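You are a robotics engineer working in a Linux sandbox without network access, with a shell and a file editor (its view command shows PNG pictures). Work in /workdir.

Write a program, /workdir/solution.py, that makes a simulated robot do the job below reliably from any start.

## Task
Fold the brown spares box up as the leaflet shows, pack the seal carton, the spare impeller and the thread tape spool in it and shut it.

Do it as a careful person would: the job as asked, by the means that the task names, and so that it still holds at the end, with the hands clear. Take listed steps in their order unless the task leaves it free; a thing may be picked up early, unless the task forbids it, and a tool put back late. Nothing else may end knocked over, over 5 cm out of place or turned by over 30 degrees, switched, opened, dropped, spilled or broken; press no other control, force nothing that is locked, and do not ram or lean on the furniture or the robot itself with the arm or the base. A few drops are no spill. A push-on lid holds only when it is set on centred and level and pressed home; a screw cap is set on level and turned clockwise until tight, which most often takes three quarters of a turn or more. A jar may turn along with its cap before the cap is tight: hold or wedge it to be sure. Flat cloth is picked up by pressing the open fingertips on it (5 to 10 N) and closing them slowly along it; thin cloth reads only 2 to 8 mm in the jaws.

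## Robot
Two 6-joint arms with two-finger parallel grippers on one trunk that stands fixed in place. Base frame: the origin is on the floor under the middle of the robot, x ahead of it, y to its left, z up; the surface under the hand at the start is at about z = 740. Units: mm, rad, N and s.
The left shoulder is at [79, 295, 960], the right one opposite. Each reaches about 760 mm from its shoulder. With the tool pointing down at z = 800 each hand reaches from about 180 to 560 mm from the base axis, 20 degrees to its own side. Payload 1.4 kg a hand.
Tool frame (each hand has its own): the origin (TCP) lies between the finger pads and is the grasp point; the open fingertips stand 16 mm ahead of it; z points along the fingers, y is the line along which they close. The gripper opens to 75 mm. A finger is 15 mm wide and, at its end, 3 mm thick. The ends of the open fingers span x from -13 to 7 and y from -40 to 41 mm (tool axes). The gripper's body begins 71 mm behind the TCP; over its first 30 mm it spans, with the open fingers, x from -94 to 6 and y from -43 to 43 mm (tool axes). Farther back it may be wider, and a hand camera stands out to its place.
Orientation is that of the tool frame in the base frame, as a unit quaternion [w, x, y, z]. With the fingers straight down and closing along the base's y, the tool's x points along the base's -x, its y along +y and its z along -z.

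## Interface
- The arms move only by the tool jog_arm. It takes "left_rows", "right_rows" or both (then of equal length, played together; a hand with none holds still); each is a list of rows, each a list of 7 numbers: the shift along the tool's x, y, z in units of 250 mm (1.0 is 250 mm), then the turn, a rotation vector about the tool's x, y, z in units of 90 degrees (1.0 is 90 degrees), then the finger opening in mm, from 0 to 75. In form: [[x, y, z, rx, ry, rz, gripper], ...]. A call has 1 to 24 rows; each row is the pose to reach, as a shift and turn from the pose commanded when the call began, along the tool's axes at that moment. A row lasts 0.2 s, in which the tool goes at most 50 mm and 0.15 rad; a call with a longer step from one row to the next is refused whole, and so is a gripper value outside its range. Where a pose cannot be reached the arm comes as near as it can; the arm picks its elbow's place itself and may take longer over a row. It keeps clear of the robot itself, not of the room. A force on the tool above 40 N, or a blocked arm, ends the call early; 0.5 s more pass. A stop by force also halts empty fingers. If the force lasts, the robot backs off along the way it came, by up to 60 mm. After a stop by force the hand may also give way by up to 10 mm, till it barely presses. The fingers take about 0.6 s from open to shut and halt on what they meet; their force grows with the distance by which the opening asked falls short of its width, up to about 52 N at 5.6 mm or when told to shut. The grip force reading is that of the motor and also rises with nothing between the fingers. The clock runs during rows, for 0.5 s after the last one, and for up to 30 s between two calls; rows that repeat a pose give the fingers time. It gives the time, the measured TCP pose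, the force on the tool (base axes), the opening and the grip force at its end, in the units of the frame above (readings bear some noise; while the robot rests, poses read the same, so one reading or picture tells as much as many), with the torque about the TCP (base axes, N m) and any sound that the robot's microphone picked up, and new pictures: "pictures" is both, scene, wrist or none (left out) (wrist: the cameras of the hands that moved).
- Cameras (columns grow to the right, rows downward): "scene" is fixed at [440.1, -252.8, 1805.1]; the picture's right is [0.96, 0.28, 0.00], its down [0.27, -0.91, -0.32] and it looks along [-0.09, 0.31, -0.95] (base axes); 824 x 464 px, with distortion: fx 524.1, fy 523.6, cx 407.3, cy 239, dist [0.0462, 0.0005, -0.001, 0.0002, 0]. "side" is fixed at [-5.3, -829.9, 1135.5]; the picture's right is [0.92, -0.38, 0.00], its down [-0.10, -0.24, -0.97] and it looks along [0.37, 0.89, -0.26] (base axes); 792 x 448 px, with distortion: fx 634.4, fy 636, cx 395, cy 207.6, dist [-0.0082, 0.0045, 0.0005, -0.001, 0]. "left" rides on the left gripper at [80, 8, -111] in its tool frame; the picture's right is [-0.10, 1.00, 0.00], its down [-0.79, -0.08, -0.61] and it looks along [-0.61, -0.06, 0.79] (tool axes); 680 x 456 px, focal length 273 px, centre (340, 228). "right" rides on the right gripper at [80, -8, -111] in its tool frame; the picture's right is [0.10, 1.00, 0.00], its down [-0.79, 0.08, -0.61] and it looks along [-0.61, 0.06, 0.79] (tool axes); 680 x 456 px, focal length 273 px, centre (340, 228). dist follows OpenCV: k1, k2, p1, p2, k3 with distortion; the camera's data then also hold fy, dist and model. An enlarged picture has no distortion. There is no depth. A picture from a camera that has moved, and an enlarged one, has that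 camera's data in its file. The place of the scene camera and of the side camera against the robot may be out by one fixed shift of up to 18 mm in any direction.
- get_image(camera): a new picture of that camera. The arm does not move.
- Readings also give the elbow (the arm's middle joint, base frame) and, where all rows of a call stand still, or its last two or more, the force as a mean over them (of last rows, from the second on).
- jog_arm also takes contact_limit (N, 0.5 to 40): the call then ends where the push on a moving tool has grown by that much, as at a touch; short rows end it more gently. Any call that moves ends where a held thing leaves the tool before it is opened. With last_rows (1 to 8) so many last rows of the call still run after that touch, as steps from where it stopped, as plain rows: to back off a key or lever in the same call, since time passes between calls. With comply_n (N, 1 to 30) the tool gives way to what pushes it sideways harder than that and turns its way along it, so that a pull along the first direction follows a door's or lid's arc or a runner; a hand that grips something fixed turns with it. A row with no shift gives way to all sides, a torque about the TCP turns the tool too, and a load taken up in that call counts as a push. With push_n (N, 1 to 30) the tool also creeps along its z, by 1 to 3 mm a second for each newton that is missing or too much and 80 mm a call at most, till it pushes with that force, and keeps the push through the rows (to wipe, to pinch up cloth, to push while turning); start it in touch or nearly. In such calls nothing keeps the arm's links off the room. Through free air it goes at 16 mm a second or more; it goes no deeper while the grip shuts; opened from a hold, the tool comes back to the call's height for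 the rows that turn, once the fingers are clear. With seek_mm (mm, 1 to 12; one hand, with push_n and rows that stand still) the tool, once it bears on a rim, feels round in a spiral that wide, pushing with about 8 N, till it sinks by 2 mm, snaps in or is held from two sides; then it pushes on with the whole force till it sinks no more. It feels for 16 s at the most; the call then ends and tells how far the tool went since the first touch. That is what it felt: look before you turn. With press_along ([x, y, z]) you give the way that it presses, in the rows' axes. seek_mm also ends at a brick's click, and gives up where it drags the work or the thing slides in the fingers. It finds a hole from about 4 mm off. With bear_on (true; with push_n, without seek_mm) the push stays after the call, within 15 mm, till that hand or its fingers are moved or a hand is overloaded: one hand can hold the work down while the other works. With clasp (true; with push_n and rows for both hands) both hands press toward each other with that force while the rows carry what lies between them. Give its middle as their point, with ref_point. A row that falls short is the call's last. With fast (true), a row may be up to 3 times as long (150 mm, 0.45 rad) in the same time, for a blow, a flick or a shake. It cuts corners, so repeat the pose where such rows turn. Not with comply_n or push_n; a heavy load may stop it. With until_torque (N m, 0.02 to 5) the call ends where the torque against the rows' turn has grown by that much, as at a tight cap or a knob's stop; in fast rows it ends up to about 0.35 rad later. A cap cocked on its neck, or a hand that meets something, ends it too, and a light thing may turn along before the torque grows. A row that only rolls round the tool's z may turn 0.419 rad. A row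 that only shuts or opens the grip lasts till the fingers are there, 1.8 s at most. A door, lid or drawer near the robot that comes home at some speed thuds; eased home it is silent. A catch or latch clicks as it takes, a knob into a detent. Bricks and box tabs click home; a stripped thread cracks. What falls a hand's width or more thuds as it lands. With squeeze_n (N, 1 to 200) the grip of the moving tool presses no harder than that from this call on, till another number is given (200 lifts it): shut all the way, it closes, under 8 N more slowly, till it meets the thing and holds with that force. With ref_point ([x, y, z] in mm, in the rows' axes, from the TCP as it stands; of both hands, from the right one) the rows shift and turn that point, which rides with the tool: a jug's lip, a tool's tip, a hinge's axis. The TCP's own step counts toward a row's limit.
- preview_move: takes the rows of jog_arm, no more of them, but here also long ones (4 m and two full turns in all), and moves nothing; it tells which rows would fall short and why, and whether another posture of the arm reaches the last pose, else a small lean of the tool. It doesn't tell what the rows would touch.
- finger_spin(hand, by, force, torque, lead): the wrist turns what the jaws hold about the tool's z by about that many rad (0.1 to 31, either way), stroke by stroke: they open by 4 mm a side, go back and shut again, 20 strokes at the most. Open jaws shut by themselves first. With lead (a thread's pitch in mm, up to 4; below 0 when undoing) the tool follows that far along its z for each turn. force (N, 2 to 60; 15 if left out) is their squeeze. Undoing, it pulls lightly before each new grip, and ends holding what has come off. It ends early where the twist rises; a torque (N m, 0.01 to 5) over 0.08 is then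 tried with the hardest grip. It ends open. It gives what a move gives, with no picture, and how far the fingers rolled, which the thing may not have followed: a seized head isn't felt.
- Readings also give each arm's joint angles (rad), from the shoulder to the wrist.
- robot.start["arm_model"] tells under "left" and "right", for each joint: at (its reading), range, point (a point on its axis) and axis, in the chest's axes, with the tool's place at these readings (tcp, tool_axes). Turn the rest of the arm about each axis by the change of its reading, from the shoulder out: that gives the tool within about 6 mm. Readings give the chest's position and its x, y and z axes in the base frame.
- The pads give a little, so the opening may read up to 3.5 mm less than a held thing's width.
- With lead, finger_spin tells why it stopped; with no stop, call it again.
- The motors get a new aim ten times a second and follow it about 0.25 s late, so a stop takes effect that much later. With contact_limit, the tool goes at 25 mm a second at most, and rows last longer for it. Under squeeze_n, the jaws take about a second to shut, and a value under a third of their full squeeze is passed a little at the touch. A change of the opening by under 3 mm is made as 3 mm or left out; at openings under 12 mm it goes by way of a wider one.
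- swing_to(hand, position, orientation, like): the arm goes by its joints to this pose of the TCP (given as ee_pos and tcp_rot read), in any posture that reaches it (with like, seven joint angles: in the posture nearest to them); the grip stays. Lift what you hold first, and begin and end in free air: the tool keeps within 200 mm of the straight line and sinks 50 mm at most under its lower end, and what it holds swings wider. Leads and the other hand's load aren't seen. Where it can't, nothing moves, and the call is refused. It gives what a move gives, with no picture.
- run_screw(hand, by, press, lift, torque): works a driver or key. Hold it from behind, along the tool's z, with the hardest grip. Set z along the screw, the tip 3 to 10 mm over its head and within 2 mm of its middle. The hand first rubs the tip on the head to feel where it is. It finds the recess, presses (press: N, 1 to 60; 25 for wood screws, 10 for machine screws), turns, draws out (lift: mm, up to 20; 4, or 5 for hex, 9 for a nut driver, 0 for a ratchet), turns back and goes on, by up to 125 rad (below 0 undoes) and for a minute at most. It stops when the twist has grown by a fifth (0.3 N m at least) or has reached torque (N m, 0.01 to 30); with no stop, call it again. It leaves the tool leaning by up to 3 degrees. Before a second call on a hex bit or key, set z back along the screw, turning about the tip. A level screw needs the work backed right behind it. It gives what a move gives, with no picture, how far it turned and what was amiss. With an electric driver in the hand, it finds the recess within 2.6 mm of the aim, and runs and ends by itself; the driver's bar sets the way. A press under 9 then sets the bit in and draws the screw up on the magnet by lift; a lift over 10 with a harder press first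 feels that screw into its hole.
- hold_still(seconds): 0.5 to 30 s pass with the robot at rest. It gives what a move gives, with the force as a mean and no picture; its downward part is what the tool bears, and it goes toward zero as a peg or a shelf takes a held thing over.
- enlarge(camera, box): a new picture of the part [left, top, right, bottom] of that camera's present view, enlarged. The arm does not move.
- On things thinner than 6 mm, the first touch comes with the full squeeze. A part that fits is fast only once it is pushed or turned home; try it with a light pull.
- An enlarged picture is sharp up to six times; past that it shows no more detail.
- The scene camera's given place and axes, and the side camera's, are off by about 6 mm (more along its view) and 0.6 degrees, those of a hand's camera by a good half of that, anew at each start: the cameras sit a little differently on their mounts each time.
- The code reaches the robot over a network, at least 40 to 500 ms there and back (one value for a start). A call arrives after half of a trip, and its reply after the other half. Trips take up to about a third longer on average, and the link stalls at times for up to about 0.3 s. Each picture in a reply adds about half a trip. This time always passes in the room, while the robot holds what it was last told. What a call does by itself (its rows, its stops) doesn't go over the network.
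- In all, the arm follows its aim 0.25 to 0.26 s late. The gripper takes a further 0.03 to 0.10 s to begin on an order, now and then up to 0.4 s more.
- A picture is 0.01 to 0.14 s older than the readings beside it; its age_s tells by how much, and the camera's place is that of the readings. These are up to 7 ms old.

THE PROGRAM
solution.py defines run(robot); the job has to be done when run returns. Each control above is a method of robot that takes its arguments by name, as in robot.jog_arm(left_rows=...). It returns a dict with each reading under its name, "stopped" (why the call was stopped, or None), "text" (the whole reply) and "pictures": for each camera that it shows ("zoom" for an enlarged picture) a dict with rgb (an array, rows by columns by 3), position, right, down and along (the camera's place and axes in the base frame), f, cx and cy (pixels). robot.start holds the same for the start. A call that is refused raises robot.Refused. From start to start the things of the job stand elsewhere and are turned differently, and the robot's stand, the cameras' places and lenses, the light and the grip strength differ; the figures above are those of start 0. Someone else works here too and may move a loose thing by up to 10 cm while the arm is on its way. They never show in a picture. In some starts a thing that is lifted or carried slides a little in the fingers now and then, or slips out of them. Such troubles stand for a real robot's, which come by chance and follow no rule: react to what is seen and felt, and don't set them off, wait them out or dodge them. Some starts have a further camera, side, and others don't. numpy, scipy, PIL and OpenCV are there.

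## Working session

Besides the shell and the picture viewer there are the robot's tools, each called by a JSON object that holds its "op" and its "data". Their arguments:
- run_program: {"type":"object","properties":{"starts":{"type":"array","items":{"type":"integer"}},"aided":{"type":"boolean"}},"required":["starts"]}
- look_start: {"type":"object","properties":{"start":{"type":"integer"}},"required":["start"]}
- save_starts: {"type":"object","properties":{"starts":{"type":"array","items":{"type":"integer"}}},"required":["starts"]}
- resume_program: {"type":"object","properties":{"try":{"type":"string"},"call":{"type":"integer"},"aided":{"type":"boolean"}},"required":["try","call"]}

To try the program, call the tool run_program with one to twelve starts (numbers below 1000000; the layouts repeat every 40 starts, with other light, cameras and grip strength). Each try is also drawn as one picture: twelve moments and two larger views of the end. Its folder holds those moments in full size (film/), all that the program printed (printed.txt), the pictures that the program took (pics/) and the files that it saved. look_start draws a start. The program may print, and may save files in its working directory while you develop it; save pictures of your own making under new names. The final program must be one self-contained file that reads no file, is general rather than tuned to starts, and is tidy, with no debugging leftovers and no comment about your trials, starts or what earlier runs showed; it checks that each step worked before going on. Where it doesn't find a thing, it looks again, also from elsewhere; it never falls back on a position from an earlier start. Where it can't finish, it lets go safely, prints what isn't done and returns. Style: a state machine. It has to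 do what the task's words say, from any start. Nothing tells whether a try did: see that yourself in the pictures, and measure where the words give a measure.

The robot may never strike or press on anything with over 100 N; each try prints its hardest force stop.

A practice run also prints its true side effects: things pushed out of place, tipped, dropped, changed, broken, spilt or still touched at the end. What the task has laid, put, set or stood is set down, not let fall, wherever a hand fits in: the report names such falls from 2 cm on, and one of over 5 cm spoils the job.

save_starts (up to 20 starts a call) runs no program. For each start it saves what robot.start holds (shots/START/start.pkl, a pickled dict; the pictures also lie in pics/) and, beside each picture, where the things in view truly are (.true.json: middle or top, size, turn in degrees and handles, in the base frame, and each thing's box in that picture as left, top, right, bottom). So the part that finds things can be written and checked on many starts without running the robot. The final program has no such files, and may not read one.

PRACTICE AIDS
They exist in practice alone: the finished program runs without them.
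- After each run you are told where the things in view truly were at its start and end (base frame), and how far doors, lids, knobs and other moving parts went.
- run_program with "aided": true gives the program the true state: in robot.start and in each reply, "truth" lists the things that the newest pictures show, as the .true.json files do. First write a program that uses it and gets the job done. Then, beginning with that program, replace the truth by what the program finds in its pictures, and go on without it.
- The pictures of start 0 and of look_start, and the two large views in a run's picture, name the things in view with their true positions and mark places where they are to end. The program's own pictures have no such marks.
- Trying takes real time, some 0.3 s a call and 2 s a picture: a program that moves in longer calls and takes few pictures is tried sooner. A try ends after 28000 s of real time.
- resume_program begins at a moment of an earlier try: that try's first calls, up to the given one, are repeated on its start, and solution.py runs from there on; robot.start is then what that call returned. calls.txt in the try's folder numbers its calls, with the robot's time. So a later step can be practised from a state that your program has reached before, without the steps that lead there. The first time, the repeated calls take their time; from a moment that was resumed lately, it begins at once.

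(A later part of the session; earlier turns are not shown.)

```bash
cd /workdir && sed -n 520,1010p job.py
```

```text
            left = left[self.joints(hand, way, places[left])[1] > wanted]
            row[left] = self.room(way.outline, places[left]) > 8 + 70 * wanted
        return good

    def ranked(self, hand, ways, place, avoid, wanted):
        """The ways that this hand can take at a place, the best first, each with its worth and the arm's joints."""
        trees = self.things, cKDTree(avoid)
        tried = [(way, *self.joints(hand, way, place)) for way, good in zip(ways, self.reaches(hand, ways, place, wanted)) if good[0]]
        tried = [(min(100 * slack[0], 30) - way.penalty - 15 * self.failures(hand, way), way, q[0]) for way, q, slack in tried]
        for worth, way, q in sorted(tried, key=lambda entry: -entry[0])[:20]:
            room = min(self.rig.clearance(hand, k, gap, trees, False) for k, gap in zip(q, way.gaps))
            if room > 8 + 70 * wanted + 6 * self.failures(hand, way):
                yield worth + min(room - 30, 0), way, q

    def at(self, place, ways, holding, wanted):
        """The working hand, its way and the other hand's hold; or None."""
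        place, choices = np.atleast_2d(place), []
        (R,), (t,) = place_frames(place)
        for hand in HANDS:
            for worth, way, q in islice(self.ranked(hand, ways, place, self.resting[other(hand)], wanted), 3):
                if not holding:
                    choices.append((worth, hand, way, None))
                    continue
                swept = np.vstack([self.rig.arms[hand].chain.surface(k, gap, KEPT_CLEAR) for k, gap in zip(q[:way.held], way.gaps)])
                raised, holder = cKDTree(way.raised @ R.T + t), self.rig.arms[other(hand)].chain
                fitting = ((min(worth, hold_worth), hand, way, hold)
                           for hold_worth, hold, k in self.ranked(other(hand), list(compress(holding, way.holds)), place, swept, wanted)
                           if raised.query(holder.surface(k[-1], 10), distance_upper_bound=20)[0].min() > 14)
                choices += islice(fitting, 3)
        return max(choices, key=lambda choice: choice[0])[1:] if choices else None

    def change(self, start, goal):
        change = goal - start
        change[..., 2] = (change[..., 2] + np.pi) % (2 * np.pi) - np.pi
        return change

    def standing_sides(self):
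        return [name for name in 'LR' if self.belief.angles()[name] > 48]

    def routes(self):
        """The cost of sliding the box to each place of a grid, and each one's forerunner. Only a side can turn it."""
        here, turns = self.belief.x[Belief.BOX], (-1, 0, 1) if self.standing_sides() else (0,)
        self.grid = np.stack(np.meshgrid(*self.AXES, indexing='ij'), -1).reshape(-1, 3) + [0, 0, here[2]]
        room, shape = self.free(self.grid), [len(axis) for axis in self.AXES]
        reached = np.min([np.linalg.norm(self.grid[:, :2] - arm.chain.foot[:2], axis=1) for arm in self.rig.arms.values()], 0) < 640
        distance = np.linalg.norm(self.change(here, self.grid) * self.LEVER, axis=1)
        usable = reached & (room >= np.minimum(self.free(here[None])[0] + distance / 8 - 4, 14))
        for place in self.barred:
            usable &= np.linalg.norm(self.change(self.grid, place) * self.LEVER, axis=1) > 24
        cells, index = np.indices(shape).reshape(3, -1).T, np.arange(len(room))
        near = np.flatnonzero(usable & (distance < 45) & np.isin((cells[:, 2] + 1) % shape[2] - 1, turns))
        links = [(np.full(len(near), len(room)), near, distance[near] + 1)]
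        for step in product((-1, 0, 1), (-1, 0, 1), turns):
            to = np.ravel_multi_index((cells + step).T, shape, mode=('clip', 'clip', 'wrap'))
            keep = usable & usable[to] & (to != index)
            length = np.linalg.norm(self.change(self.grid[keep], self.grid[to[keep]]) * self.LEVER, axis=1)
            links.append((index[keep], to[keep], length * np.interp(room[to[keep]], [10, 35], [3, 1])))
        source, target, cost = map(np.concatenate, zip(*links))
        graph = csr_matrix((cost, (source, target)), (len(room) + 1,) * 2)
        cost, before = dijkstra(graph, indices=len(room), return_predecessors=True)
        return np.where(room > 16, cost[:-1], np.inf), before

    def station(self, ways, holding, wanted, farthest=np.inf):
        """A route to the nearest place at which one of the ways can be taken, or None."""
        cost, before = self.routes()
        order = np.argsort(cost)[:(cost < farthest).sum()]
        failed = np.full((1, 3), 1e4)
        for cells in np.array_split(order, len(order) // 1000 + 1):
            good = np.zeros(len(cells), bool)
            for hand in HANDS:
                works = self.reaches(hand, ways, self.grid[cells], wanted)
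                left = np.flatnonzero(works.any(0))
                if holding:
                    held = self.reaches(other(hand), holding, self.grid[cells[left]], wanted)
                    works[:, left] &= np.array([way.holds for way in ways]) @ held
                good |= works.any(0)
            for cell in cells[good]:
                if len(failed) > 60 or np.linalg.norm(self.change(self.grid[cell], failed) * self.LEVER, axis=1).min() < 38:
                    continue
                if self.at(self.grid[cell], ways, holding, wanted):
                    route = [cell]
                    while before[route[0]] < len(self.grid):
                        route.insert(0, before[route[0]])
                    return list(self.grid[route])
                failed = np.vstack([failed, self.grid[cell]])
        return None

    def surest(self, ways, holding):
        """The ways up to the lowest grade for which a place is near enough."""
        for grade in sorted({way.grade for way in ways})[:-1]:
            surer = [way for way in ways if way.grade <= grade]
            if self.station(surer, holding, .16, 420):
                return surer
        return ways

    def path(self, goal):
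        """Places on the straight way from where the box is to the goal."""
        start = self.belief.x[Belief.BOX]
        change = self.change(start, goal)
        return start + np.linspace(0, 1, int(np.linalg.norm(change * self.LEVER) / 14) + 2)[:, None] * change

    def carrier(self, route):
        """The farthest place of a route to which one hand can slide the box, with that hand and its hold; or None."""
        angles, changes = self.belief.angles(), self.change(self.belief.x[Belief.BOX], np.array(route)) * self.LEVER
        by_side = handles(self.standing_sides(), angles)
        if np.linalg.norm(changes[-1]) < 3:
            holding = []
        elif not by_side or len(self.barred) > 3 and angles['F'] < 80 and abs(changes[0, 2]) < 3:
            holding, route = self.clear_of_box(holds(25)), route[:1] if by_side else route
        else:
            holding = self.clear_of_box(by_side)
        for goal in route[::-1]:
            path = self.path(goal)
            room = self.free(path)
            if goal is not route[0] and room.min() < min(room[0] - 5, 12):
                continue
            tried = [(hand, way, *self.joints(hand, way, path)) for hand in HANDS for way in holding]
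            tried = [(way.penalty + 15 * self.failures(hand, way) - min(100 * slack.min(), 30), hand, way, q) for hand, way, q, slack in tried
                     if slack.min() > .08 and self.room(way.outline, path).min() > 13]
            for _, hand, way, q in sorted(tried, key=lambda entry: entry[0])[:12]:
                trees = self.things, cKDTree(self.resting[other(hand)])
                if min(self.rig.clearance(hand, k, way.GAP, trees, False) for k in q[::3, 1]) > 12:
                    self.chosen = [(hand, way)]
                    return goal, hand, way
        self.barred.append(route[0])
        return None


# ---------------------------------------------------------------- the steps

class Carrier:
    """Picks the parts up from the bench and sets them down on it."""

    ABOVE = 58

    def __init__(self, rig, scout, planner):
        self.rig, self.scout, self.planner = rig, scout, planner
        self.failed = []        # hands with the poses at which they did not get or set down a part

    def note(self, *args, **options):
        pass

    def trees(self, hand, part):
        """All that a hand has to keep clear of while it handles a part."""
        R, t = self.rig.belief.box()
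        things = [points for name, points in self.rig.obstacles.items() if name != part.name]
        box = panel_points(self.rig.belief.angles()) @ R.T + t
        return cKDTree(np.vstack([box, *things])), cKDTree(self.planner.resting[other(hand)])

    def worth(self, hand, poses, gap, trees):
        """How easily a hand gets to these poses; 0 if it does not."""
        q, slack = self.rig.arms[hand].chain.inverse(*map(np.array, zip(*poses)), self.rig.belief.offsets(hand))
        room = slack.min() > .03 and min(self.rig.clearance(hand, k, gap, trees, False) for k in q)
        (tip, R), *_ = poses
        failures = sum(hand == h and np.linalg.norm(tip - t) < 25 and np.trace(R.T @ turned) > 2.8 for h, t, turned in self.failed)
        return (min(100 * slack.min(), 25) + 1.5 * min(room, 20)) * (room > 6) * max(1 - failures / 2, 0)

    def takes(self, hand, part, place, leans, trees, crosswise=False):
        """The ways in which a hand can take a part at a place, the best first."""
        takes = [Take(direction, lean) for lean in leans for direction in range(0, 360, 15 if part.is_round else 90 if crosswise else 180)]
        worth = [self.worth(hand, [take.pose(place), take.pose(place, self.ABOVE)], 75, trees) for take in takes]
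        order = np.argsort([.3 * abs(take.lean) - w for take, w in zip(takes, worth)])
        return [takes[i] for i in order if worth[i]]

    def confirm(self, hand, part):
        """Looks from the hand whether the part still lies where it was."""
        before = part.place
        if part not in self.scout.spot_parts(self.rig.glance(hand)):
            self.scout.put_down(part, None)
            raise Trouble(f'the {part.name} is not where it was')
        if np.linalg.norm((part.place - before) * [1, 1, 50]) > 25:
            raise Trouble(f'the {part.name} has been moved')

    def straddle(self, hand, part, take):
        """Sets the open fingertips on the bench, on both sides of a part's middle."""
        rig, (tip, R) = self.rig, take.pose(part.place)
        rig.move(hand, dict(tip=tip + 35 * Z, R=R), dict(tip=tip + 5 * Z, step=8))
        rig.settle(hand, 2)
        rig.touch_down(hand)
        for _ in range(2):
            here = rig.tip(hand)[0]
            place = self.scout.sight(part, rig.glance(hand), tip[2] - here[2])
            off = np.zeros(3) if place is None else (tip - here + place - part.place) * [1, 1, 0]
            self.note('  straddle', here - tip, place is not None, off @ R)
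            if abs(off @ np.cross(R[:, 1], Z)) < 4 or np.linalg.norm(off) > 25:
                break
            rig.shift(hand, 10 * Z, off)
            rig.touch_down(hand)

    def pick(self, hand, part, take):
        rig, arm = self.rig, self.rig.arms[hand]
        rig.park(other(hand))
        self.failed.append((hand, *take.pose(part.place)))      # until it has worked
        rig.travel(hand, *take.pose(part.place, self.ABOVE), 75)
        self.confirm(hand, part)
        self.straddle(hand, part, take)
        rig.move(hand, dict(grip=0, rows=7), squeeze_n=rig.PART_SQUEEZE)
        place, (tip, R) = part.place, take.pose(part.place)
        self.note(' picked', part.name, place[:2], take.direction, take.lean, hand=hand, truth=True)
        self.scout.put_down(part, None)
        if not -9 < arm.gap - np.ptp(part.corners @ heading(take.direction + 90)) < 4:
            raise Trouble(f'the {part.name} is not between the fingers')
        arm.load = (part.points(place) - tip) @ R + TIP * Z
        rig.move(hand, dict(tip=tip + 34 * Z, step=10))
        self.still_holds(hand, part)
        self.failed.pop()

    def still_holds(self, hand, part):
        if self.rig.arms[hand].gap < 25:
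            raise Trouble(f'the {part.name} has slipped out of the fingers')

    def release(self, hand, gap, up):
        arm = self.rig.arms[hand]
        arm.grip, arm.load = arm.gap, None
        self.rig.move(hand, dict(grip=gap), dict(rows=3), squeeze_n=200)
        self.rig.move(hand, dict(tip=self.rig.tip(hand)[0] + up * Z, step=10))

    def set_down(self, hand, part, take, place):
        self.failed.append((hand, *take.pose(place)))
        self.rig.travel(hand, *take.pose(place, 34), 0)
        self.still_holds(hand, part)
        self.rig.move(hand, dict(tip=take.pose(place, 6)[0], step=8))
        self.rig.touch_down(hand)
        self.release(hand, 75, self.ABOVE)
        self.scout.put_down(part, place)
        self.confirm(hand, part)
        self.failed.pop()

    def move_aside(self, part):
        """Lays a part far to the right, where it is out of the way and handy to pack; False if no hand can take it."""
        for each in self.scout.parts:
            self.scout.locate(each)
        (x0, y0), (x1, y1) = self.scout.bench
        spots = np.mgrid[y0 + 100:y1 - 100:25, max(x0 + 70, 290):x1 - 55:25].reshape(2, -1).T[:, ::-1]
        for hand in HANDS[::-1]:
            trees, foot = self.trees(hand, part), self.rig.arms[hand].chain.foot
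            takes = self.takes(hand, part, part.place, (-25, -12, 0, 15, 25, 35, 44), trees, True)
            for spot in spots[trees[0].query(np.insert(spots, 2, BENCH, axis=1))[0] > 75] if takes else ():
                for take, swerve in product(takes[:4], (0, 45, -45, 90, -90)):
                    place = np.array([*spot, np.arctan2(*(foot[:2] - spot)[::-1]) + rad(swerve - take.direction)])
                    if all(self.worth(hand, [t.pose(place), t.pose(place, self.ABOVE)], 75, trees) > 42
                           for t in (take, Take(take.direction * part.is_round, 15))):
                        self.note('aside', hand, part.name, place[:2])
                        self.pick(hand, part, take)
                        self.set_down(hand, part, take, place)
                        return True
        return False

    def pull(self, part):
        """Hooks the shut fingertips into a part that lies too far off and draws it nearer."""
        rig, hand = self.rig, self.scout.nearer_hand(part.points(part.place).mean(0))
        trees, home = self.trees(hand, part), unit([*rig.arms[hand].chain.foot[:2] - part.place[:2], 0])

        def tips(R):
            tip = np.array([*part.place[:2], BENCH + part.height - 4]) - (part.catch(-home) + 9) * home + 2 * R[:, 0] * [1, 1, 0]
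            return tip + 40 * Z + 25 * home, tip, tip + 90 * home, tip + 100 * home + 50 * Z

        turns = [upright(home, lean) @ turn(Z, rad(roll)) for lean in (36, 42, 48, 54, 60) for roll in (-90, 90, -65, 65)]
        worth = [min(self.worth(hand, [(tip, R) for tip in tips(R)], 0, trees), 45) for R in turns]
        if not max(worth):
            raise Trouble(f'the {part.name} is out of reach')
        R = turns[np.argmax(worth)]
        rig.park(other(hand))
        rig.travel(hand, tips(R)[0], R, 75)
        self.confirm(hand, part)
        _, hooked, nearer, off = tips(R)
        rig.move(hand, dict(tip=hooked + 16 * Z, grip=0, rows=5))
        rig.settle(hand, 2)
        rig.move(hand, dict(tip=hooked, step=3), dict(force=-2 * Z, rows=2), dict(tip=nearer, force=home - 2 * Z, step=4),
                 dict(force=0 * Z, rows=2), dict(tip=nearer + 20 * Z, step=4), dict(tip=off, step=10), dict(grip=75, rows=3))
        self.note(' pulled', part.name, np.argmax(worth), hand=hand, truth=True)
        self.scout.put_down(part, None)
        self.scout.spot_parts(rig.glance(hand))

    def make_handy(self, part):
        """Brings a part to where a hand can take it in a way that also fits into the box."""
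        if self.move_aside(part):
            return
        if self.failed:
            self.failed = []
        else:
            self.pull(part)

    def clear_away(self):
        """Moves aside that part which lies most in the way; False if there is none left."""
        loose = [part for part in self.scout.parts if part.place is not None and part.spot is None and not part.moved_aside]
        for part in sorted(loose, key=lambda part: np.linalg.norm(part.place[:2] - (400, 50))):
            part.moved_aside = True
            if self.move_aside(part):
                return True
        return False


class Folder:
    """The steps that are done on the box."""

    def __init__(self, rig, scout):
        self.rig, self.belief, self.scout, self.planner = rig, rig.belief, scout, Planner(rig, scout)
        self.carrier = Carrier(rig, scout, self.planner)
        self.outcomes = ()
        self.tight = []     # sides that may be in a wing's way

    def note(self, *args, **options):
        pass

    def leg(self, pose, **options):
        R, t = self.belief.box()
        return dict(tip=R @ pose[0] + t, R=R @ pose[1], **options)

    def local(self, point):
        R, t = self.belief.box()
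        return (point - t) @ R

    def miss(self, hand, pose):
        """How far the fingertips are from a pose, in the box frame."""
        return self.local(self.rig.tip(hand)[0]) - pose[0]

    def insist(self, hand, pose, direction):
        """Pushes harder along a direction of the box frame while a crease holds the fingertips back; gives by how much."""
        force, extra = self.rig.arms[hand].force, 0
        for _ in range(4):
            short = -self.miss(hand, pose) @ direction
            if short < 1.5 or extra > 3.5:
                break
            extra = min(extra + .3 + .2 * short, 4)
            self.rig.move(hand, dict(force=force + extra * self.belief.box()[0] @ direction, rows=2), dict())
        return extra

    def approach(self, hand, pose, grip):
        """Goes to a pose by the box and looks at it from there."""
        self.rig.travel(hand, **self.leg(pose), grip=grip)
        before = self.belief.x[Belief.BOX].copy()
        self.check(hand)
        if np.linalg.norm(self.planner.change(before, self.belief.x[Belief.BOX]) * Planner.LEVER) > 22:
            raise Trouble('the box has been moved')

    def check(self, hand, guesses=({},)):
        if not self.belief.explain([self.rig.glance(hand)], guesses):
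            raise Trouble('the box does not look as expected')

    def has_card(self, hand):
        return 1 < self.rig.arms[hand].gap < 5

    def prepare(self, ways, holding=()):
        """Chooses how to do a step, having first slid the box to where it can be done."""
        planner, self.outcomes = self.planner, ()
        planner.chosen, planner.barred = [], []
        wanted, all_ways, holding = len(holding), planner.clear_of_box(ways), planner.clear_of_box(holding)
        if not all_ways or wanted and not holding:
            raise Trouble('the box leaves the hand no room')
        planner.pair(all_ways, holding)
        for count in range(18):
            self.scout.spot_parts(self.rig.overview())
            planner.map_room()
            ways = planner.surest(all_ways, holding) if count % 6 == 0 else ways
            here, margins = self.belief.x[Belief.BOX], (.07, .14, .22) if count else (.12,)
            choice = next(filter(None, (planner.at(here, ways, holding, margin) for margin in margins)), None)
            if choice:
                self.note('plan', choice[0], choice[1].label, choice[2] and choice[2].label)
                self.rig.park(other(choice[0]))
                self.outcomes = choice[1].outcomes
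                planner.chosen = [(hand, way) for hand, way in zip((choice[0], other(choice[0])), choice[1:]) if way]
                return choice
            route = planner.station(ways, holding, .22) or planner.station(ways, holding, .14)
            if not route and self.carrier.clear_away():
                continue
            route = route or planner.station(ways, holding, .09)
            if route and (slide := planner.carrier(route)):
                self.slide(*slide)
                planner.barred = []
            elif not route and planner.failed:
                planner.failed = []
            elif not route:
                break
        raise Trouble('there is no place at which the hands reach the box')

    def slide(self, goal, hand, way):
        """Slides the box over the bench: by a standing side, or under two fingertips while it is flat."""
        rig, by_side = self.rig, isinstance(way, Grasp)
        self.note('slide', hand, way.label, goal[:2], deg(goal[2]))
        self.rig.park(other(hand))
        if by_side:
            self.approach(hand, way.pose(40), way.GAP)
            way.angles[way.name] = 87 if way.angles['F'] > 80 else min(self.belief.angles()[way.name] + way.rise, 87)
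            rig.move(hand, self.leg(way.pose(), step=10), dict(grip=0, rows=5))
            if not self.has_card(hand):
                raise Trouble('the side is not between the fingers')
        else:
            self.hold(hand, way, 5)
        rows, path = [], self.planner.path(goal)
        force = 0 * Z if by_side else 2 * unit([*(path[-1] - path[0])[:2], 0]) - 5 * Z
        for place in path[1:]:
            self.belief.x[Belief.BOX] = place
            rows += rig.line(hand, **self.leg(way.pose()), force=force)
        rig.play(hand, rows)
        if by_side:
            rig.move(hand, dict(rows=2), dict(grip=way.GAP - 6, rows=4), self.leg(way.pose(45)), dict(grip=75, rows=2))
            self.belief.box_nudged(way.rise / 2, way.rise / 8)
        else:
            rig.move(hand, dict(rows=2), dict(force=-2 * Z, rows=4))
            self.let_go(hand, way)
        self.measure(hand)

    def ease_out(self, name):
        hand, way, _ = self.prepare(handles([name], self.belief.angles()))
        self.slide(self.belief.x[Belief.BOX].copy(), hand, way)

    def hold(self, hand, way, press=12):
        self.approach(hand, way.pose(30), way.GAP)
        self.rig.move(hand, self.leg(way.pose(6)), self.leg(way.pose(-2), step=3))
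        self.rig.move(hand, self.leg(way.pose(), force=-press * Z))
        self.belief.box_nudged(4, 1)

    def let_go(self, hand, way):
        self.rig.move(hand, dict(force=0 * Z), self.leg(way.pose(30)))
        self.belief.box_nudged(3, 1)

    def measure(self, hand, spread=8, otherwise=(), **expected):
        """Looks how far the creases stand after a step that may also have nudged the box."""
        self.belief.expect(spread, **expected)
        self.belief.box_nudged()
        self.check(hand, [{}, *otherwise])
        self.note(' seen', {n: f'{self.belief.angles()[n]:.0f}+-{self.belief.spread(n):.1f}' for n in expected}, truth=True)

    def pinch(self, hand, way):
        """Lifts the edge of a flat panel so that it stays off the bench."""
        rig, arm, width, tilt = self.rig, self.rig.arms[hand], way.width, -4
        gap = width + 7
        middle = width + 4.5 - gap / 2

        def tilting_moment():
            moment = arm.moment - np.cross(TIP * arm.pose[1][:, 2] / 1000, arm.felt)
            return -moment @ self.belief.box()[0] @ way.axis

        def rolled(tilt):
            pose = way.pose(middle - gap / 2, 3, tilt, -gap / 2)
            return self.leg(pose, force=-7 / max(np.hypot(*pose[1][:2, 2]), .44) * Z, point=-way.outer * gap / 2 * Y)

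        self.approach(hand, way.pose(middle, 30, tilt), 75)
        rig.move(hand, self.leg(way.pose(middle, 8, tilt), grip=gap, rows=3), self.leg(way.pose(middle, -1.5, tilt), step=3))
        rig.move(hand, self.leg(way.pose(middle, 1, tilt), force=-16 * Z))
        for count in range(16):     # until both fingertips bear
            outer_bears = tilting_moment() <= -.004 * gap
            if count and not outer_bears:
                break
            tilt += .5 if outer_bears else -2
            rig.move(hand, self.leg(way.pose(middle, 1, tilt), rows=2))
        moments = [tilting_moment()]  # dev
        tilt -= .5 * (tilting_moment() > .1)
        rig.move(hand, self.leg(way.pose(middle, 1, tilt), rows=2))
        moments += [tilting_moment()]  # dev
        rig.move(hand, dict(grip=width - 10, rows=8), squeeze_n=9 * arm.eased)      # less than makes the inner finger slide
        moments += [tilting_moment()]  # dev
        gap, middle = arm.gap, (self.local(rig.tip(hand)[0]) - way.origin) @ way.out - 2
        gaps, level = [gap], tilt  # dev
        for goal, step in ((6, 1.2), (20, 3), (32, 3), (Pinch.TILT, 4)):
            if arm.gap < width - 8:
                break
            rig.move(hand, *map(rolled, between(tilt, goal, step)))
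            tilt = goal
            gaps.append(arm.gap)  # dev
        else:
            rig.dwell(6)
        self.note('pinched', way.label[1:3], way.name, level, count, round(arm.eased, 2), *moments, gaps, truth=True)
        if tilt > 20:
            rig.move(hand, *map(rolled, between(tilt, 20, 5)))
        arm.grip = arm.gap
        rig.move(hand, dict(grip=75, force=0 * Z, rows=3), self.leg(way.pose(middle - gap / 2, 25, min(tilt, 15), -37)),
                 self.leg(way.pose(5, 45, 5, -37)), squeeze_n=200)
        likely = np.interp(tilt, [20, 32, Pinch.TILT], [0, 7, 18])
        self.measure(hand, 5, [{way.name: 18 * (likely < 10)}], **{way.name: likely})

    def scoop(self, hand, way):
        """Gets the outer finger under a lifted edge and shuts the jaws; gives how far from the crease the tips are."""
        rig, tilt, angle = self.rig, way.SCOOP, self.belief.angles()[way.name]
        edge_x, edge_w = way.width * cos(angle), way.width * sin(angle)
        depth = min((edge_w - 5) / cos(tilt), 20)
        x, w, radius = edge_x + depth * sin(tilt), edge_w - depth * cos(tilt), way.width - depth

        def outer_tip(x, w, **options):
            return self.leg(way.pose(x, w, tilt, 16), **options)

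        self.approach(hand, way.pose(x + 22, edge_w + 20, tilt, 16), 32)
        rig.move(hand, outer_tip(x + 10, w + 4, step=8), outer_tip(x + 6, w, step=4))
        rig.settle(hand, 1.5)
        rig.move(hand, outer_tip(x - 1, w, step=3))
        rig.settle(hand)
        rig.move(hand, dict(grip=4, rows=4), dict(), squeeze_n=10)
        rig.move(hand, self.leg(way.polar(radius - 1, 90 + tilt), step=4), dict(grip=0), dict(rows=2), squeeze_n=200)
        return radius
```

```bash
cd /workdir && sed -n 1010,1500p job.py
```

```text
    def swing(self, hand, way):
        """Takes a lifted panel by its faces and bends it so far that it stays nearly upright."""
        rig, radius = self.rig, self.scoop(hand, way)
        top = way.top if way.width - radius > 10 else 75       # a shallow hold only serves to raise the edge further
        angle, held = 90 + way.SCOOP, self.has_card(hand)
        if held:
            rig.move(hand, *[self.leg(way.polar(radius, a), force=-np.interp(a, [100, 130], [3, 6]) * Z)
                             for a in between(angle, top, 4)])
            rig.dwell(12 if top > 120 else 5)
            self.note(' held', way.width - radius, hand=hand, truth=True)
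            angle = max(springs_back_to(top), angle)
            rig.move(hand, *[self.leg(way.polar(radius, a), force=0 * Z) for a in between(top, angle, 4)])
        rig.move(hand, dict(grip=24, rows=4), self.leg(way.polar(way.width + 15, angle)), self.leg(way.viewing(), grip=75))
        if held and top == way.FULL:      # the ears have rubbed on the walls beside them
            self.belief.expect(4, **{way.name + ear: -11 for ear in 'FB'})
        self.measure(hand, 6, [{way.name: a} for a in (0, 20, 40, 62)], **{way.name: springs_back_to(top) if held else 20})
        return held and top == way.top

    def lift_edge(self, hand, way):
        for _ in range(6):
            if way.width * sin(self.belief.angles()[way.name]) > 12.5:
                return
            self.pinch(hand, way)
        raise Trouble(f'the edge of panel {way.name} does not come up')

    def stand(self, names):
        """Stands up whichever of these sides is handiest; the first one may only be raised enough to turn the box by."""
        angles, tops = self.belief.angles(), [Swing.FULL] + [Swing.PART] * (not self.planner.standing_sides())
        hand, way, _ = self.prepare([(Swing if angles[name] > 17 else Stand)(name, side, lean, top) for name in names
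                                     for side in (1, -1) for lean in (-12, 0, 12, 25, 35) for top in tops])
        for _ in range(3):
            self.lift_edge(hand, way)
            if self.swing(hand, way):
                return
            if self.belief.angles()[way.name] < 20:     # the finger has pushed at the edge instead of getting under it
                self.pinch(hand, way)

    def lift_inner_wall(self):
        hand, way, _ = self.prepare([Pinch('I', side, lean) for side in (1, -1) for lean in (-12, 0, 12, 25, 35)])
        self.lift_edge(hand, way)

    def turn_an_ear(self, names):
        angles = self.belief.angles()
        spots = [150, 205] + ([-85, -150] if angles['I'] < 5 else [100])
        hand, way, hold = self.prepare([EarTurn(name, angles, flip, lean) for name in names for flip in (1, -1)
                                        for lean in (-12, 0, 12)], holds(*spots))
        self.rig.park(hand)
        self.hold(other(hand), hold)
        self.turn_ear(hand, way)
        self.let_go(other(hand), hold)

    def turn_ear(self, hand, way):
        rig, side = self.rig, way.name[0]
        self.approach(hand, way.first(40), 62)
        way.angles = self.belief.angles()
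        start, rest = way.start(), springs_back_to(way.TOP)
        rig.move(hand, self.leg(way.first(), step=10), dict(grip=0, rows=7))
        rig.move(hand, self.leg(way.at(start), rows=2), *[self.leg(way.at(a)) for a in between(start, way.TOP, 5)])
        self.rig.dwell(12)
        self.note(' turned', hand=hand, truth=True)
        blocked = np.linalg.norm(self.miss(hand, way.at(way.TOP))) > 6
        rig.move(hand, *[self.leg(way.at(a)) for a in between(way.TOP, rest, 5)])
        rig.move(hand, dict(grip=24, rows=4), self.leg(way.at(rest, 40)), dict(grip=75, rows=2))
        self.measure(hand, 3, **{way.name: rest - 15 * blocked, side: way.SIDE})
        if blocked:
            self.planner.note_failure()

    def raise_wall(self, hand, way):
        rig, radius, inward = self.rig, self.scoop(hand, way.inner), self.belief.box()[0] @ Y
        if not self.has_card(hand):
            raise Trouble('the inner wall is not between the fingers')
        rig.move(hand, *[self.leg(way.by_inner_wall(*k[:2], radius), force=k[2] * inward - k[3] * Z) for k in filled_in(way.RISE, 5)])
        self.note(' rise', hand=hand, truth=True)
        self.insist(hand, way.by_inner_wall(*way.RISE[-1, :2], radius), Y)
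        rig.dwell(7)
        self.note(' risen', hand=hand, truth=True)
        rig.move(hand, dict(force=0 * Z, rows=3), *[self.leg(way.by_inner_wall(wall, 20, radius)) for wall in between(85, way.RAISED, 6)])
        rig.move(hand, dict(grip=30, rows=4), self.leg(way.by_inner_wall(way.RAISED, 20, 72), step=12),
                 self.leg(way.deep(way.RAISED, way.FLAT, 80), grip=75, rows=3))
        self.belief.expect(1.5, T=2)
        self.measure(hand, 5, F=way.RAISED, I=26)

    def break_top(self, hand, way):
        """With the jaws nearly in line with the wall, their depth does not hang on how the creases stand."""
        rig, wall, Rb = self.rig, np.clip(self.belief.angles()['F'], 45, 58), self.belief.box()[0]
        self.approach(hand, way.deep(wall, way.FLAT, 80), 75)
        pose, deeper = way.deep(wall, way.FLAT), 0
        for count in range(4):      # the closing jaws may ride up on the bent inner wall
            rig.move(hand, dict(grip=30 if count else 75, rows=3), self.leg(way.deep(wall, way.FLAT, -deeper), step=10))
            rig.settle(hand)
            rig.move(hand, dict(grip=4, rows=8), dict(rows=2), dict(grip=0), dict(rows=2))
            short = -self.miss(hand, pose) @ pose[1][:, 2]
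            self.note(' deep', deeper, short, self.miss(hand, pose), hand=hand, truth=True)
            if -1 < short < 1.5:
                break
            deeper = np.clip(deeper + .6 * (short - .3), -3, 4)

        def legs(*path):
            return [self.leg(way.deep(w, t), force=outward * Rb @ (sin(w) * way.out - cos(w) * Z) - down * Z)
                    for w, t, outward, down in filled_in(path, 10)]

        broken, steep = (way.LOW, way.TOP, 6, 0), (*way.AGAIN, -3, 3)
        rig.move(hand, *legs((wall, way.FLAT, 2, 0), ((wall + way.LOW) / 2, 55, 6, 0), broken))
        if np.linalg.norm(self.miss(hand, way.deep(way.LOW, way.TOP))) > 25:
            raise Trouble('the top of the front wall does not bend')
        rig.dwell(10)
        self.note(' top', hand=hand, truth=True)
        rig.move(hand, *legs(broken, (60, 60, -3, 1.5), steep))     # a push on a wall that leans far out would tip the box
        self.insist(hand, way.deep(*way.AGAIN), Y)
        rig.dwell(9)
        self.note(' again', hand=hand, truth=True)
        rig.move(hand, *legs(steep, (way.RAISED, 55, 0, 0)), dict(grip=36, rows=4), self.leg(way.deep(way.RAISED, 60, 80)),
                 dict(grip=75, rows=2))
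        self.measure(hand, 5, F=way.RAISED, T=52, I=15)

    def tuck(self, hand, way):
        """Rolls the inner wall over and squeezes it against the front wall until its tabs click into their slots."""
        rig, self.rig.clicks = self.rig, 0
        self.approach(hand, way.behind(self.belief.angles()['F'], 10, 60), 75)
        wall, inward = self.belief.angles()['F'], self.belief.box()[0] @ Y
        rig.move(hand, self.leg(way.behind(wall, 10), step=10))
        rig.settle(hand, 2)
        rig.move(hand, self.leg(way.behind(wall), step=4), *[
            self.leg(way.behind(a), force=min(1 + (a - wall) / 10, way.TUCK[0, 3]) * inward) for a in between(wall, 90, 5)])
        stiff = 1 + self.insist(hand, way.behind(90), Y) / way.TUCK[0, 3]
        self.note(' up', stiff, self.miss(hand, way.behind(90)), hand=hand, truth=True)
        for stage in zip(way.TUCK, way.TUCK[1:]):
            rig.move(hand, *[self.leg(way.astride(*k[:3]), grip=k[2], force=stiff * (k[3] * inward - k[4] * Z)) for k in filled_in(stage, 6)])
        self.note(' roll', self.miss(hand, way.astride(*way.TUCK[-1, :3])), hand=hand, truth=True)
        self.clamp(hand, way)

    def clamp(self, hand, way):
        """Squeezes the inner wall over its slots. A light hold, pressed down, then slips and drags the tabs in."""
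        rig = self.rig
        rig.move(hand, self.leg(way.astride(9, 0, 12), grip=12, force=0 * Z, rows=10), dict(rows=2))
        self.note(' clamp', hand=hand, truth=True)
        for squeeze in (12, 18):
            if rig.clicks:
                break
            rig.move(hand, dict(grip=15, rows=3), self.leg(way.astride(16, 0, 12), rows=3), squeeze_n=200)
            rig.move(hand, dict(grip=0, rows=7), squeeze_n=squeeze)
            for push in (16, 22, 26, 29, 32):
                if not rig.clicks:
                    rig.move(hand, dict(force=-push * Z), dict(rows=4))
            self.note(' drag', squeeze, rig.arms[hand].force[2], hand=hand, truth=True)
            rig.move(hand, dict(force=0 * Z))
        rig.move(hand, self.leg(way.pose(-3.5, 12, 0), grip=40 if rig.clicks else 75, rows=5), self.leg(way.pose(-3.5, 80, 0), step=10),
                 dict(grip=75, rows=2), squeeze_n=200)
        self.measure(hand, 1 if rig.clicks else 8, way.outcomes[-5:], **way.LOCKED)

    def roll(self):
        hand, way, hold = self.prepare([Roll(side, lean) for side in (1, -1) for lean in (0, 10)], holds(100, 150))
        self.rig.park(hand)
        self.hold(other(hand), hold)
        if self.belief.angles()['T'] < 35 and self.belief.angles()['F'] < 12:
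            self.raise_wall(hand, way)
        if self.belief.angles()['T'] < 35 and self.belief.angles()['F'] > 12:
            self.break_top(hand, way)
        if self.belief.angles()['T'] > 35 and self.belief.angles()['F'] < 75:
            self.tuck(hand, way)
        if self.belief.angles()['F'] > 75 and not self.rig.clicks:
            self.approach(hand, way.pose(-3.5, 80, 0), 75)
            self.rig.move(hand, self.leg(way.pose(-3.5, 9, 0), grip=36, step=10))
            self.clamp(hand, way)
        self.let_go(other(hand), hold)

    def grasp_wall(self, hand, way, press=5):
        self.approach(hand, way.pose(45), way.GAP)
        self.rig.move(hand, self.leg(way.pose(), step=10), dict(grip=0, rows=5))
        self.has_wall(hand)
        self.rig.move(hand, self.leg(way.pose(), force=-press * Z))
        self.belief.box_nudged(4, 2)

    def has_wall(self, hand):
        if not 6 < self.rig.arms[hand].gap < 14:
            raise Trouble('the front wall is not between the fingers')

    def release_wall(self, hand, way):
        self.rig.move(hand, dict(force=0 * Z), dict(grip=26, rows=4), self.leg(way.pose(32), step=12))

    def raise_back_wall(self):
        """The wall springs half way back when the box is set down again."""
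        rig = self.rig
        hand, way, _ = self.prepare(wall_grasps(Tip, self.belief.angles()['base']))

        def tip_to(angle):
            rig.move(hand, *[self.leg(way.at(a), force=-np.interp(a, [45, way.TOP], [.5, 4]) * Z) for a in between(way.start, angle, 4)])
            way.start = angle
            self.note(' tipped', angle, self.miss(hand, way.pose()), hand=hand, truth=True)
            self.has_wall(hand)

        self.grasp_wall(hand, way, .5)
        tip_to(way.TOP)
        rig.dwell(12)
        self.has_wall(hand)
        tip_to(0)
        self.release_wall(hand, way)
        rig.move(hand, self.leg(way.pose(60), grip=75))
        self.belief.expect(.1, base=0)
        self.belief.expect(3, lid=0)
        self.measure(hand, 6, [{'B': 0}, {'B': 20}], B=way.REST)

    def fold_one(self, names):
        """A wing would turn the box, so the other hand holds it; the flap only presses it on the bench."""
        rig, angles = self.rig, self.belief.angles()
        hand, way, hold = self.prepare([Fold(name, angles, flip, lean) for name in names for flip in (1, -1)
                                        for lean in (0, 16, 32, 46)], () if 'flap' in names else wall_grasps())
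        if hold:
            rig.park(hand)
            self.grasp_wall(other(hand), hold)
        self.approach(hand, way.at(way.start(), 60), 75)
        way.angles = self.belief.angles()
        start, rest = way.start(), springs_back_to(way.top)
        self.note(' before', way.angles['B'], way.angles['lid'], way.angles[way.name], hand=hand, truth=True)
        rig.move(hand, self.leg(way.at(start), step=10))
        rig.settle(hand, 2)
        self.note(' astride', hand=hand, truth=True)
        rig.move(hand, dict(grip=4, rows=10), dict(rows=2), dict(grip=0), dict(rows=2))
        self.note(' closed', self.miss(hand, way.at(start)), hand=hand, truth=True)
        if not self.has_card(hand):
            raise Trouble(f'panel {way.name} is not between the fingers')
        rig.move(hand, *[self.leg(way.at(a)) for a in between(start, way.top, 4)])
        rig.dwell(12)
        self.note(' held', self.miss(hand, way.at(way.top)), hand=hand, truth=True)
        slipped = not self.has_card(hand)
        rig.move(hand, *[self.leg(way.at(a)) for a in between(way.top, rest, 4)])
        rig.move(hand, dict(grip=30, rows=4), self.leg(way.at(rest, 35), step=10), self.leg(way.at(rest, 60), grip=75))
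        if hold:
            self.release_wall(other(hand), hold)
        self.belief.expect(3, B=way.angles['B'], lid=way.angles['lid'])
        self.measure(hand, 4, way.outcomes[:4], **{way.name: rest - 25 * slipped})

    def push_lid(self, hand, way, path):
        """Gives how far the fingertips end from where they should, in the box frame."""
        Rb = self.belief.box()[0]
        for a, b in zip(path, path[1:]):
            steps = np.linspace(a, b, int(np.abs(np.subtract(b, a) / [5, 5, 5, 7]).max()) + 2)[1:]
            self.rig.move(hand, *[self.leg(way.at(*k), grip=k[3], force=Rb @ way.push(*k), point=way.rear * k[3] / 2 * Y) for k in steps])
            self.note(' lid', b, self.miss(hand, way.at(*b)), hand=hand, truth=True)
        return self.miss(hand, way.at(*path[-1]))

    def push_lid_upright(self):
        """One hand holds the front wall while the other pushes the back wall and the lid up against the ears."""
        rig, angles = self.rig, self.belief.angles()
        ways = [Shut(angles, side, lean, u) for side in (1, -1) for u in (-25, 0, 25) for lean in (-12, 0, 12, 25)]
        hand, way, hold = self.prepare(ways, wall_grasps())
        rig.park(hand)
        self.grasp_wall(other(hand), hold)
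        self.approach(hand, way.at(*way.start, 70), 75)
        angles = self.belief.angles()
        start = np.array([angles['B'], angles['lid'], -35, 75])
        rig.move(hand, self.leg(way.at(*start - [3, 0, 0, 0]), step=10))
        if self.push_lid(hand, way, [start, *way.RAISE])[1] > 6:
            raise Trouble('something keeps the lid from coming upright')
        rig.dwell(5)
        return hand, way, hold

    def lower(self, hand, way):
        """Lowers a part into the box in stages, and takes it out again if the hand comes to rest on a wall."""
        self.rig.move(hand, self.leg(way.pose(way.ABOVE - 6)))
        for up in (45, 28, 5):
            self.rig.move(hand, self.leg(way.pose(up), step=6), dict())
            if self.miss(hand, way.pose(up))[2] > (9 if up > 5 else 20):
                self.rig.move(hand, self.leg(way.pose(way.ABOVE), step=8))
                raise Trouble('something keeps the hand from coming down into the box')
            if up > 5:
                self.rig.settle(hand, 1.5)
            self.note('  lower', up, self.miss(hand, way.pose(up)))

    def pack(self, part):
        rig, scout, carrier = self.rig, self.scout, self.carrier

        def takes(hand, lean):
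            return carrier.takes(hand, part, part.place, [lean], carrier.trees(hand, part))

        others = [packed.points(packed.spot)[:, :2] for packed in scout.parts if packed.spot is not None]
        hands = {lean: [hand for hand in HANDS if takes(hand, lean)] for lean in (0, 15, 24)}
        ways = [Put(part, direction, lean, hands[lean], others) for lean in hands if hands[lean]
                for direction in range(0, 360, 15 if part.is_round else 180)]
        ways = [way for way in ways if way.fits]
        if not ways:
            return carrier.make_handy(part)
        hand, way, _ = self.prepare(ways)
        place, take = part.place, next(iter(takes(hand, way.take.lean)), None)
        if take is None:
            return None
        carrier.pick(hand, part, take)
        try:
            self.approach(hand, way.pose(way.ABOVE), 0)
            carrier.still_holds(hand, part)
            self.lower(hand, way)
        except Trouble:
            carrier.still_holds(hand, part)
            carrier.set_down(hand, part, take, place)
            raise
        rig.move(hand, self.leg(way.pose(4, way.final), step=3))
        rig.settle(hand, 2)
        rig.move(hand, self.leg(way.pose(-1, way.final), step=3))
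        self.note(' put', part.name, way.final, hand=hand, truth=True)
        carrier.release(hand, way.gap, way.ABOVE)
        self.belief.box_nudged(2, 1)
        rig.move(hand, dict(grip=75, rows=2))
        R, t = self.belief.box()
        scout.put_down(part, (R @ way.final + t) * [1, 1, 0] + self.belief.x[Belief.BOX][2] * Z, way.final)
        if part not in scout.spot_parts(rig.glance(hand)):
            scout.put_down(part, None)
        self.note(' packed', part.name, part.spot, truth=True)

    def shut(self):
        rig = self.rig
        hand, way, hold = self.push_lid_upright()
        path = way.CLOSE.copy()
        too_high = self.push_lid(hand, way, path[:4])[2]        # then the jaws lie nearer to the crease and have to shut further
        path[4:7, 3] = np.clip(path[3, 3] - 1.3 * too_high - 2 * self.planner.failures(hand, way), 22, path[3, 3])
        ahead = self.push_lid(hand, way, path[3:5])[1]
        self.release_wall(other(hand), hold)
        rig.park(other(hand))
        if self.push_lid(hand, way, path[4:6])[1] > ahead + 7:
            self.tight = ['L', 'R']
            self.push_lid(hand, way, path[5:1:-1])
            raise Trouble('a wing does not go in')
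        if self.push_lid(hand, way, path[5:7])[2] > 6:
            self.push_lid(hand, way, path[6:3:-1])
            raise Trouble('the flap does not go in')
        self.push_lid(hand, way, path[6:9])
        self.press_lid(hand, way)

    def press_lid(self, hand, way):
        """Holds the lid down for a while, so that its creases take a set."""
        rig, down = self.rig, way.CLOSE[-1]
        self.push_lid(hand, way, way.CLOSE[-2:])
        rig.move(hand, self.leg(way.at(*down), force=-8 * Z))
        rig.dwell(15)
        self.note(' pressed', hand=hand, truth=True)
        rig.move(hand, dict(force=0 * Z, rows=3), self.leg(way.at(*down, 12), step=2), self.leg(way.at(*down, 70), grip=75, step=6))
        self.measure(hand, 3, way.outcomes[-3:-1], **way.SHUT)

    def shut_fully(self):
        hand, way, _ = self.prepare([PressShut(self.belief.angles(), side, lean, 0) for side in (1, -1) for lean in (-12, 0, 12, 25)])
        self.approach(hand, way.at(*way.CLOSE[-2], 50), 75)
        self.press_lid(hand, way)


# ---------------------------------------------------------------- the state machine

class State(Enum):
    SURVEY = 'finding the blank and the parts'
    SIDES = 'standing the sides up'
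    BACK_EARS = 'turning the back ears in'
    FRONT_EARS = 'turning the front ears in'
    FRONT_WALL = 'rolling the front wall over the ears'
    BACK_WALL = 'raising the back wall'
    WINGS = 'folding the wings and the flap'
    PACK = 'packing the parts'
    SHUT = 'shutting the lid'
    RECOVER = 'letting go and looking anew'
    DONE = 'done'


class Job:
    """Each state checks whether its step is done and passes on, or else has a go at it and stays."""

    GOES = 20       # in any one state

    def __init__(self, robot):
        self.rig = Rig(robot)
        self.belief, self.scout = self.rig.belief, Scout(self.rig)
        self.folder = Folder(self.rig, self.scout)
        self.state = self.interrupted = State.SURVEY
        self.goes = Counter()

    @property
    def troubles(self):
        """What a step may raise; a picture that makes no sense may also upset the reckoning."""
        return Trouble, self.rig.robot.Refused, ArithmeticError, LookupError, ValueError, cv2.error

    def run(self):
        while self.state is not State.DONE:
            self.goes[self.state] += 1
            if self.goes[self.state] > self.GOES * (2 if self.state is State.RECOVER else 1):
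                return self.give_up()
            try:
                self.state = getattr(self, self.state.name.lower())()
            except self.troubles as trouble:
                print(f'While {self.state.value}: {trouble}.')
                if self.state is not State.RECOVER:
                    self.interrupted = self.state
                    self.folder.planner.note_failure()
                self.state = State.RECOVER
        print('The box is folded, packed and shut.')

    def short_of(self, **angles):
        return [name for name, angle in angles.items() if self.belief.angles()[name] < angle]

    def survey(self):
        self.scout.survey()
        return State.SIDES

    def sides(self):
        names = self.short_of(L=83, R=83)
        if not names:
            return State.BACK_EARS
        self.folder.stand(names)
        return State.SIDES

    def back_ears(self):
        names = self.short_of(LB=76, RB=76)
        if not names:
            return State.FRONT_EARS
        self.folder.turn_an_ear(names)
        return State.BACK_EARS

    def front_ears(self):
        names = self.short_of(LF=76, RF=76)
        if not names:
            return State.FRONT_WALL
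        if len(names) == 2 and self.short_of(I=13):     # later the ears would be in the hand's way
            self.folder.lift_inner_wall()
        else:
            self.folder.turn_an_ear(names)
        return State.FRONT_EARS

    def front_wall(self):
        if self.rig.clicks and not self.short_of(F=82):
            self.belief.expect(.5, **Roll.LOCKED, L=89.7, R=89.7, LF=89.6, RF=89.6)
            return State.BACK_WALL
        self.folder.roll()
        return State.FRONT_WALL

    def back_wall(self):
        if self.short_of(base=12):
            self.belief.expect(.1, base=0)
            if not self.short_of(B=28):
                return State.WINGS
        self.folder.raise_back_wall()
        return State.BACK_WALL

    def wings(self):
        names = self.short_of(LW=82, RW=82) or self.short_of(flap=62)
        if not names:
            return State.PACK
        self.folder.fold_one(names)
        return State.WINGS

    def pack(self):
        for part in self.scout.parts:
            self.scout.locate(part)
            if part.spot is None:
                self.folder.pack(part)
                return State.PACK
        self.scout.count_packed()
        return State.PACK if any(part.spot is None for part in self.scout.parts) else State.SHUT

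    def shut(self):
        if self.folder.tight:
            self.folder.ease_out(self.folder.tight.pop())
            return State.SHUT
        if self.short_of(B=78, lid=74):
            self.folder.shut()
            return State.SHUT
        if self.short_of(B=83, lid=88):
            self.folder.shut_fully()
            return State.SHUT
        for hand in HANDS:
            self.rig.park(hand)
        return State.DONE

    def let_go(self):
        last = self.rig.last_moved
        for hand in (last, other(last)):
            self.rig.back_off(hand)
        for hand in (last, other(last)):
            self.rig.park(hand)

    def recover(self):
        self.let_go()
        if self.interrupted is not State.SURVEY:
            self.scout.look_round(self.folder.outcomes)
        return self.interrupted

    def give_up(self):
        with suppress(*self.troubles):
            self.let_go()
        steps = list(State)[:-2]
        first = steps.index(self.interrupted if self.state is State.RECOVER else self.state)
        print('Not done:', '; '.join(state.value for state in steps[first:]))


def run(robot):
    Job(robot).run()
```

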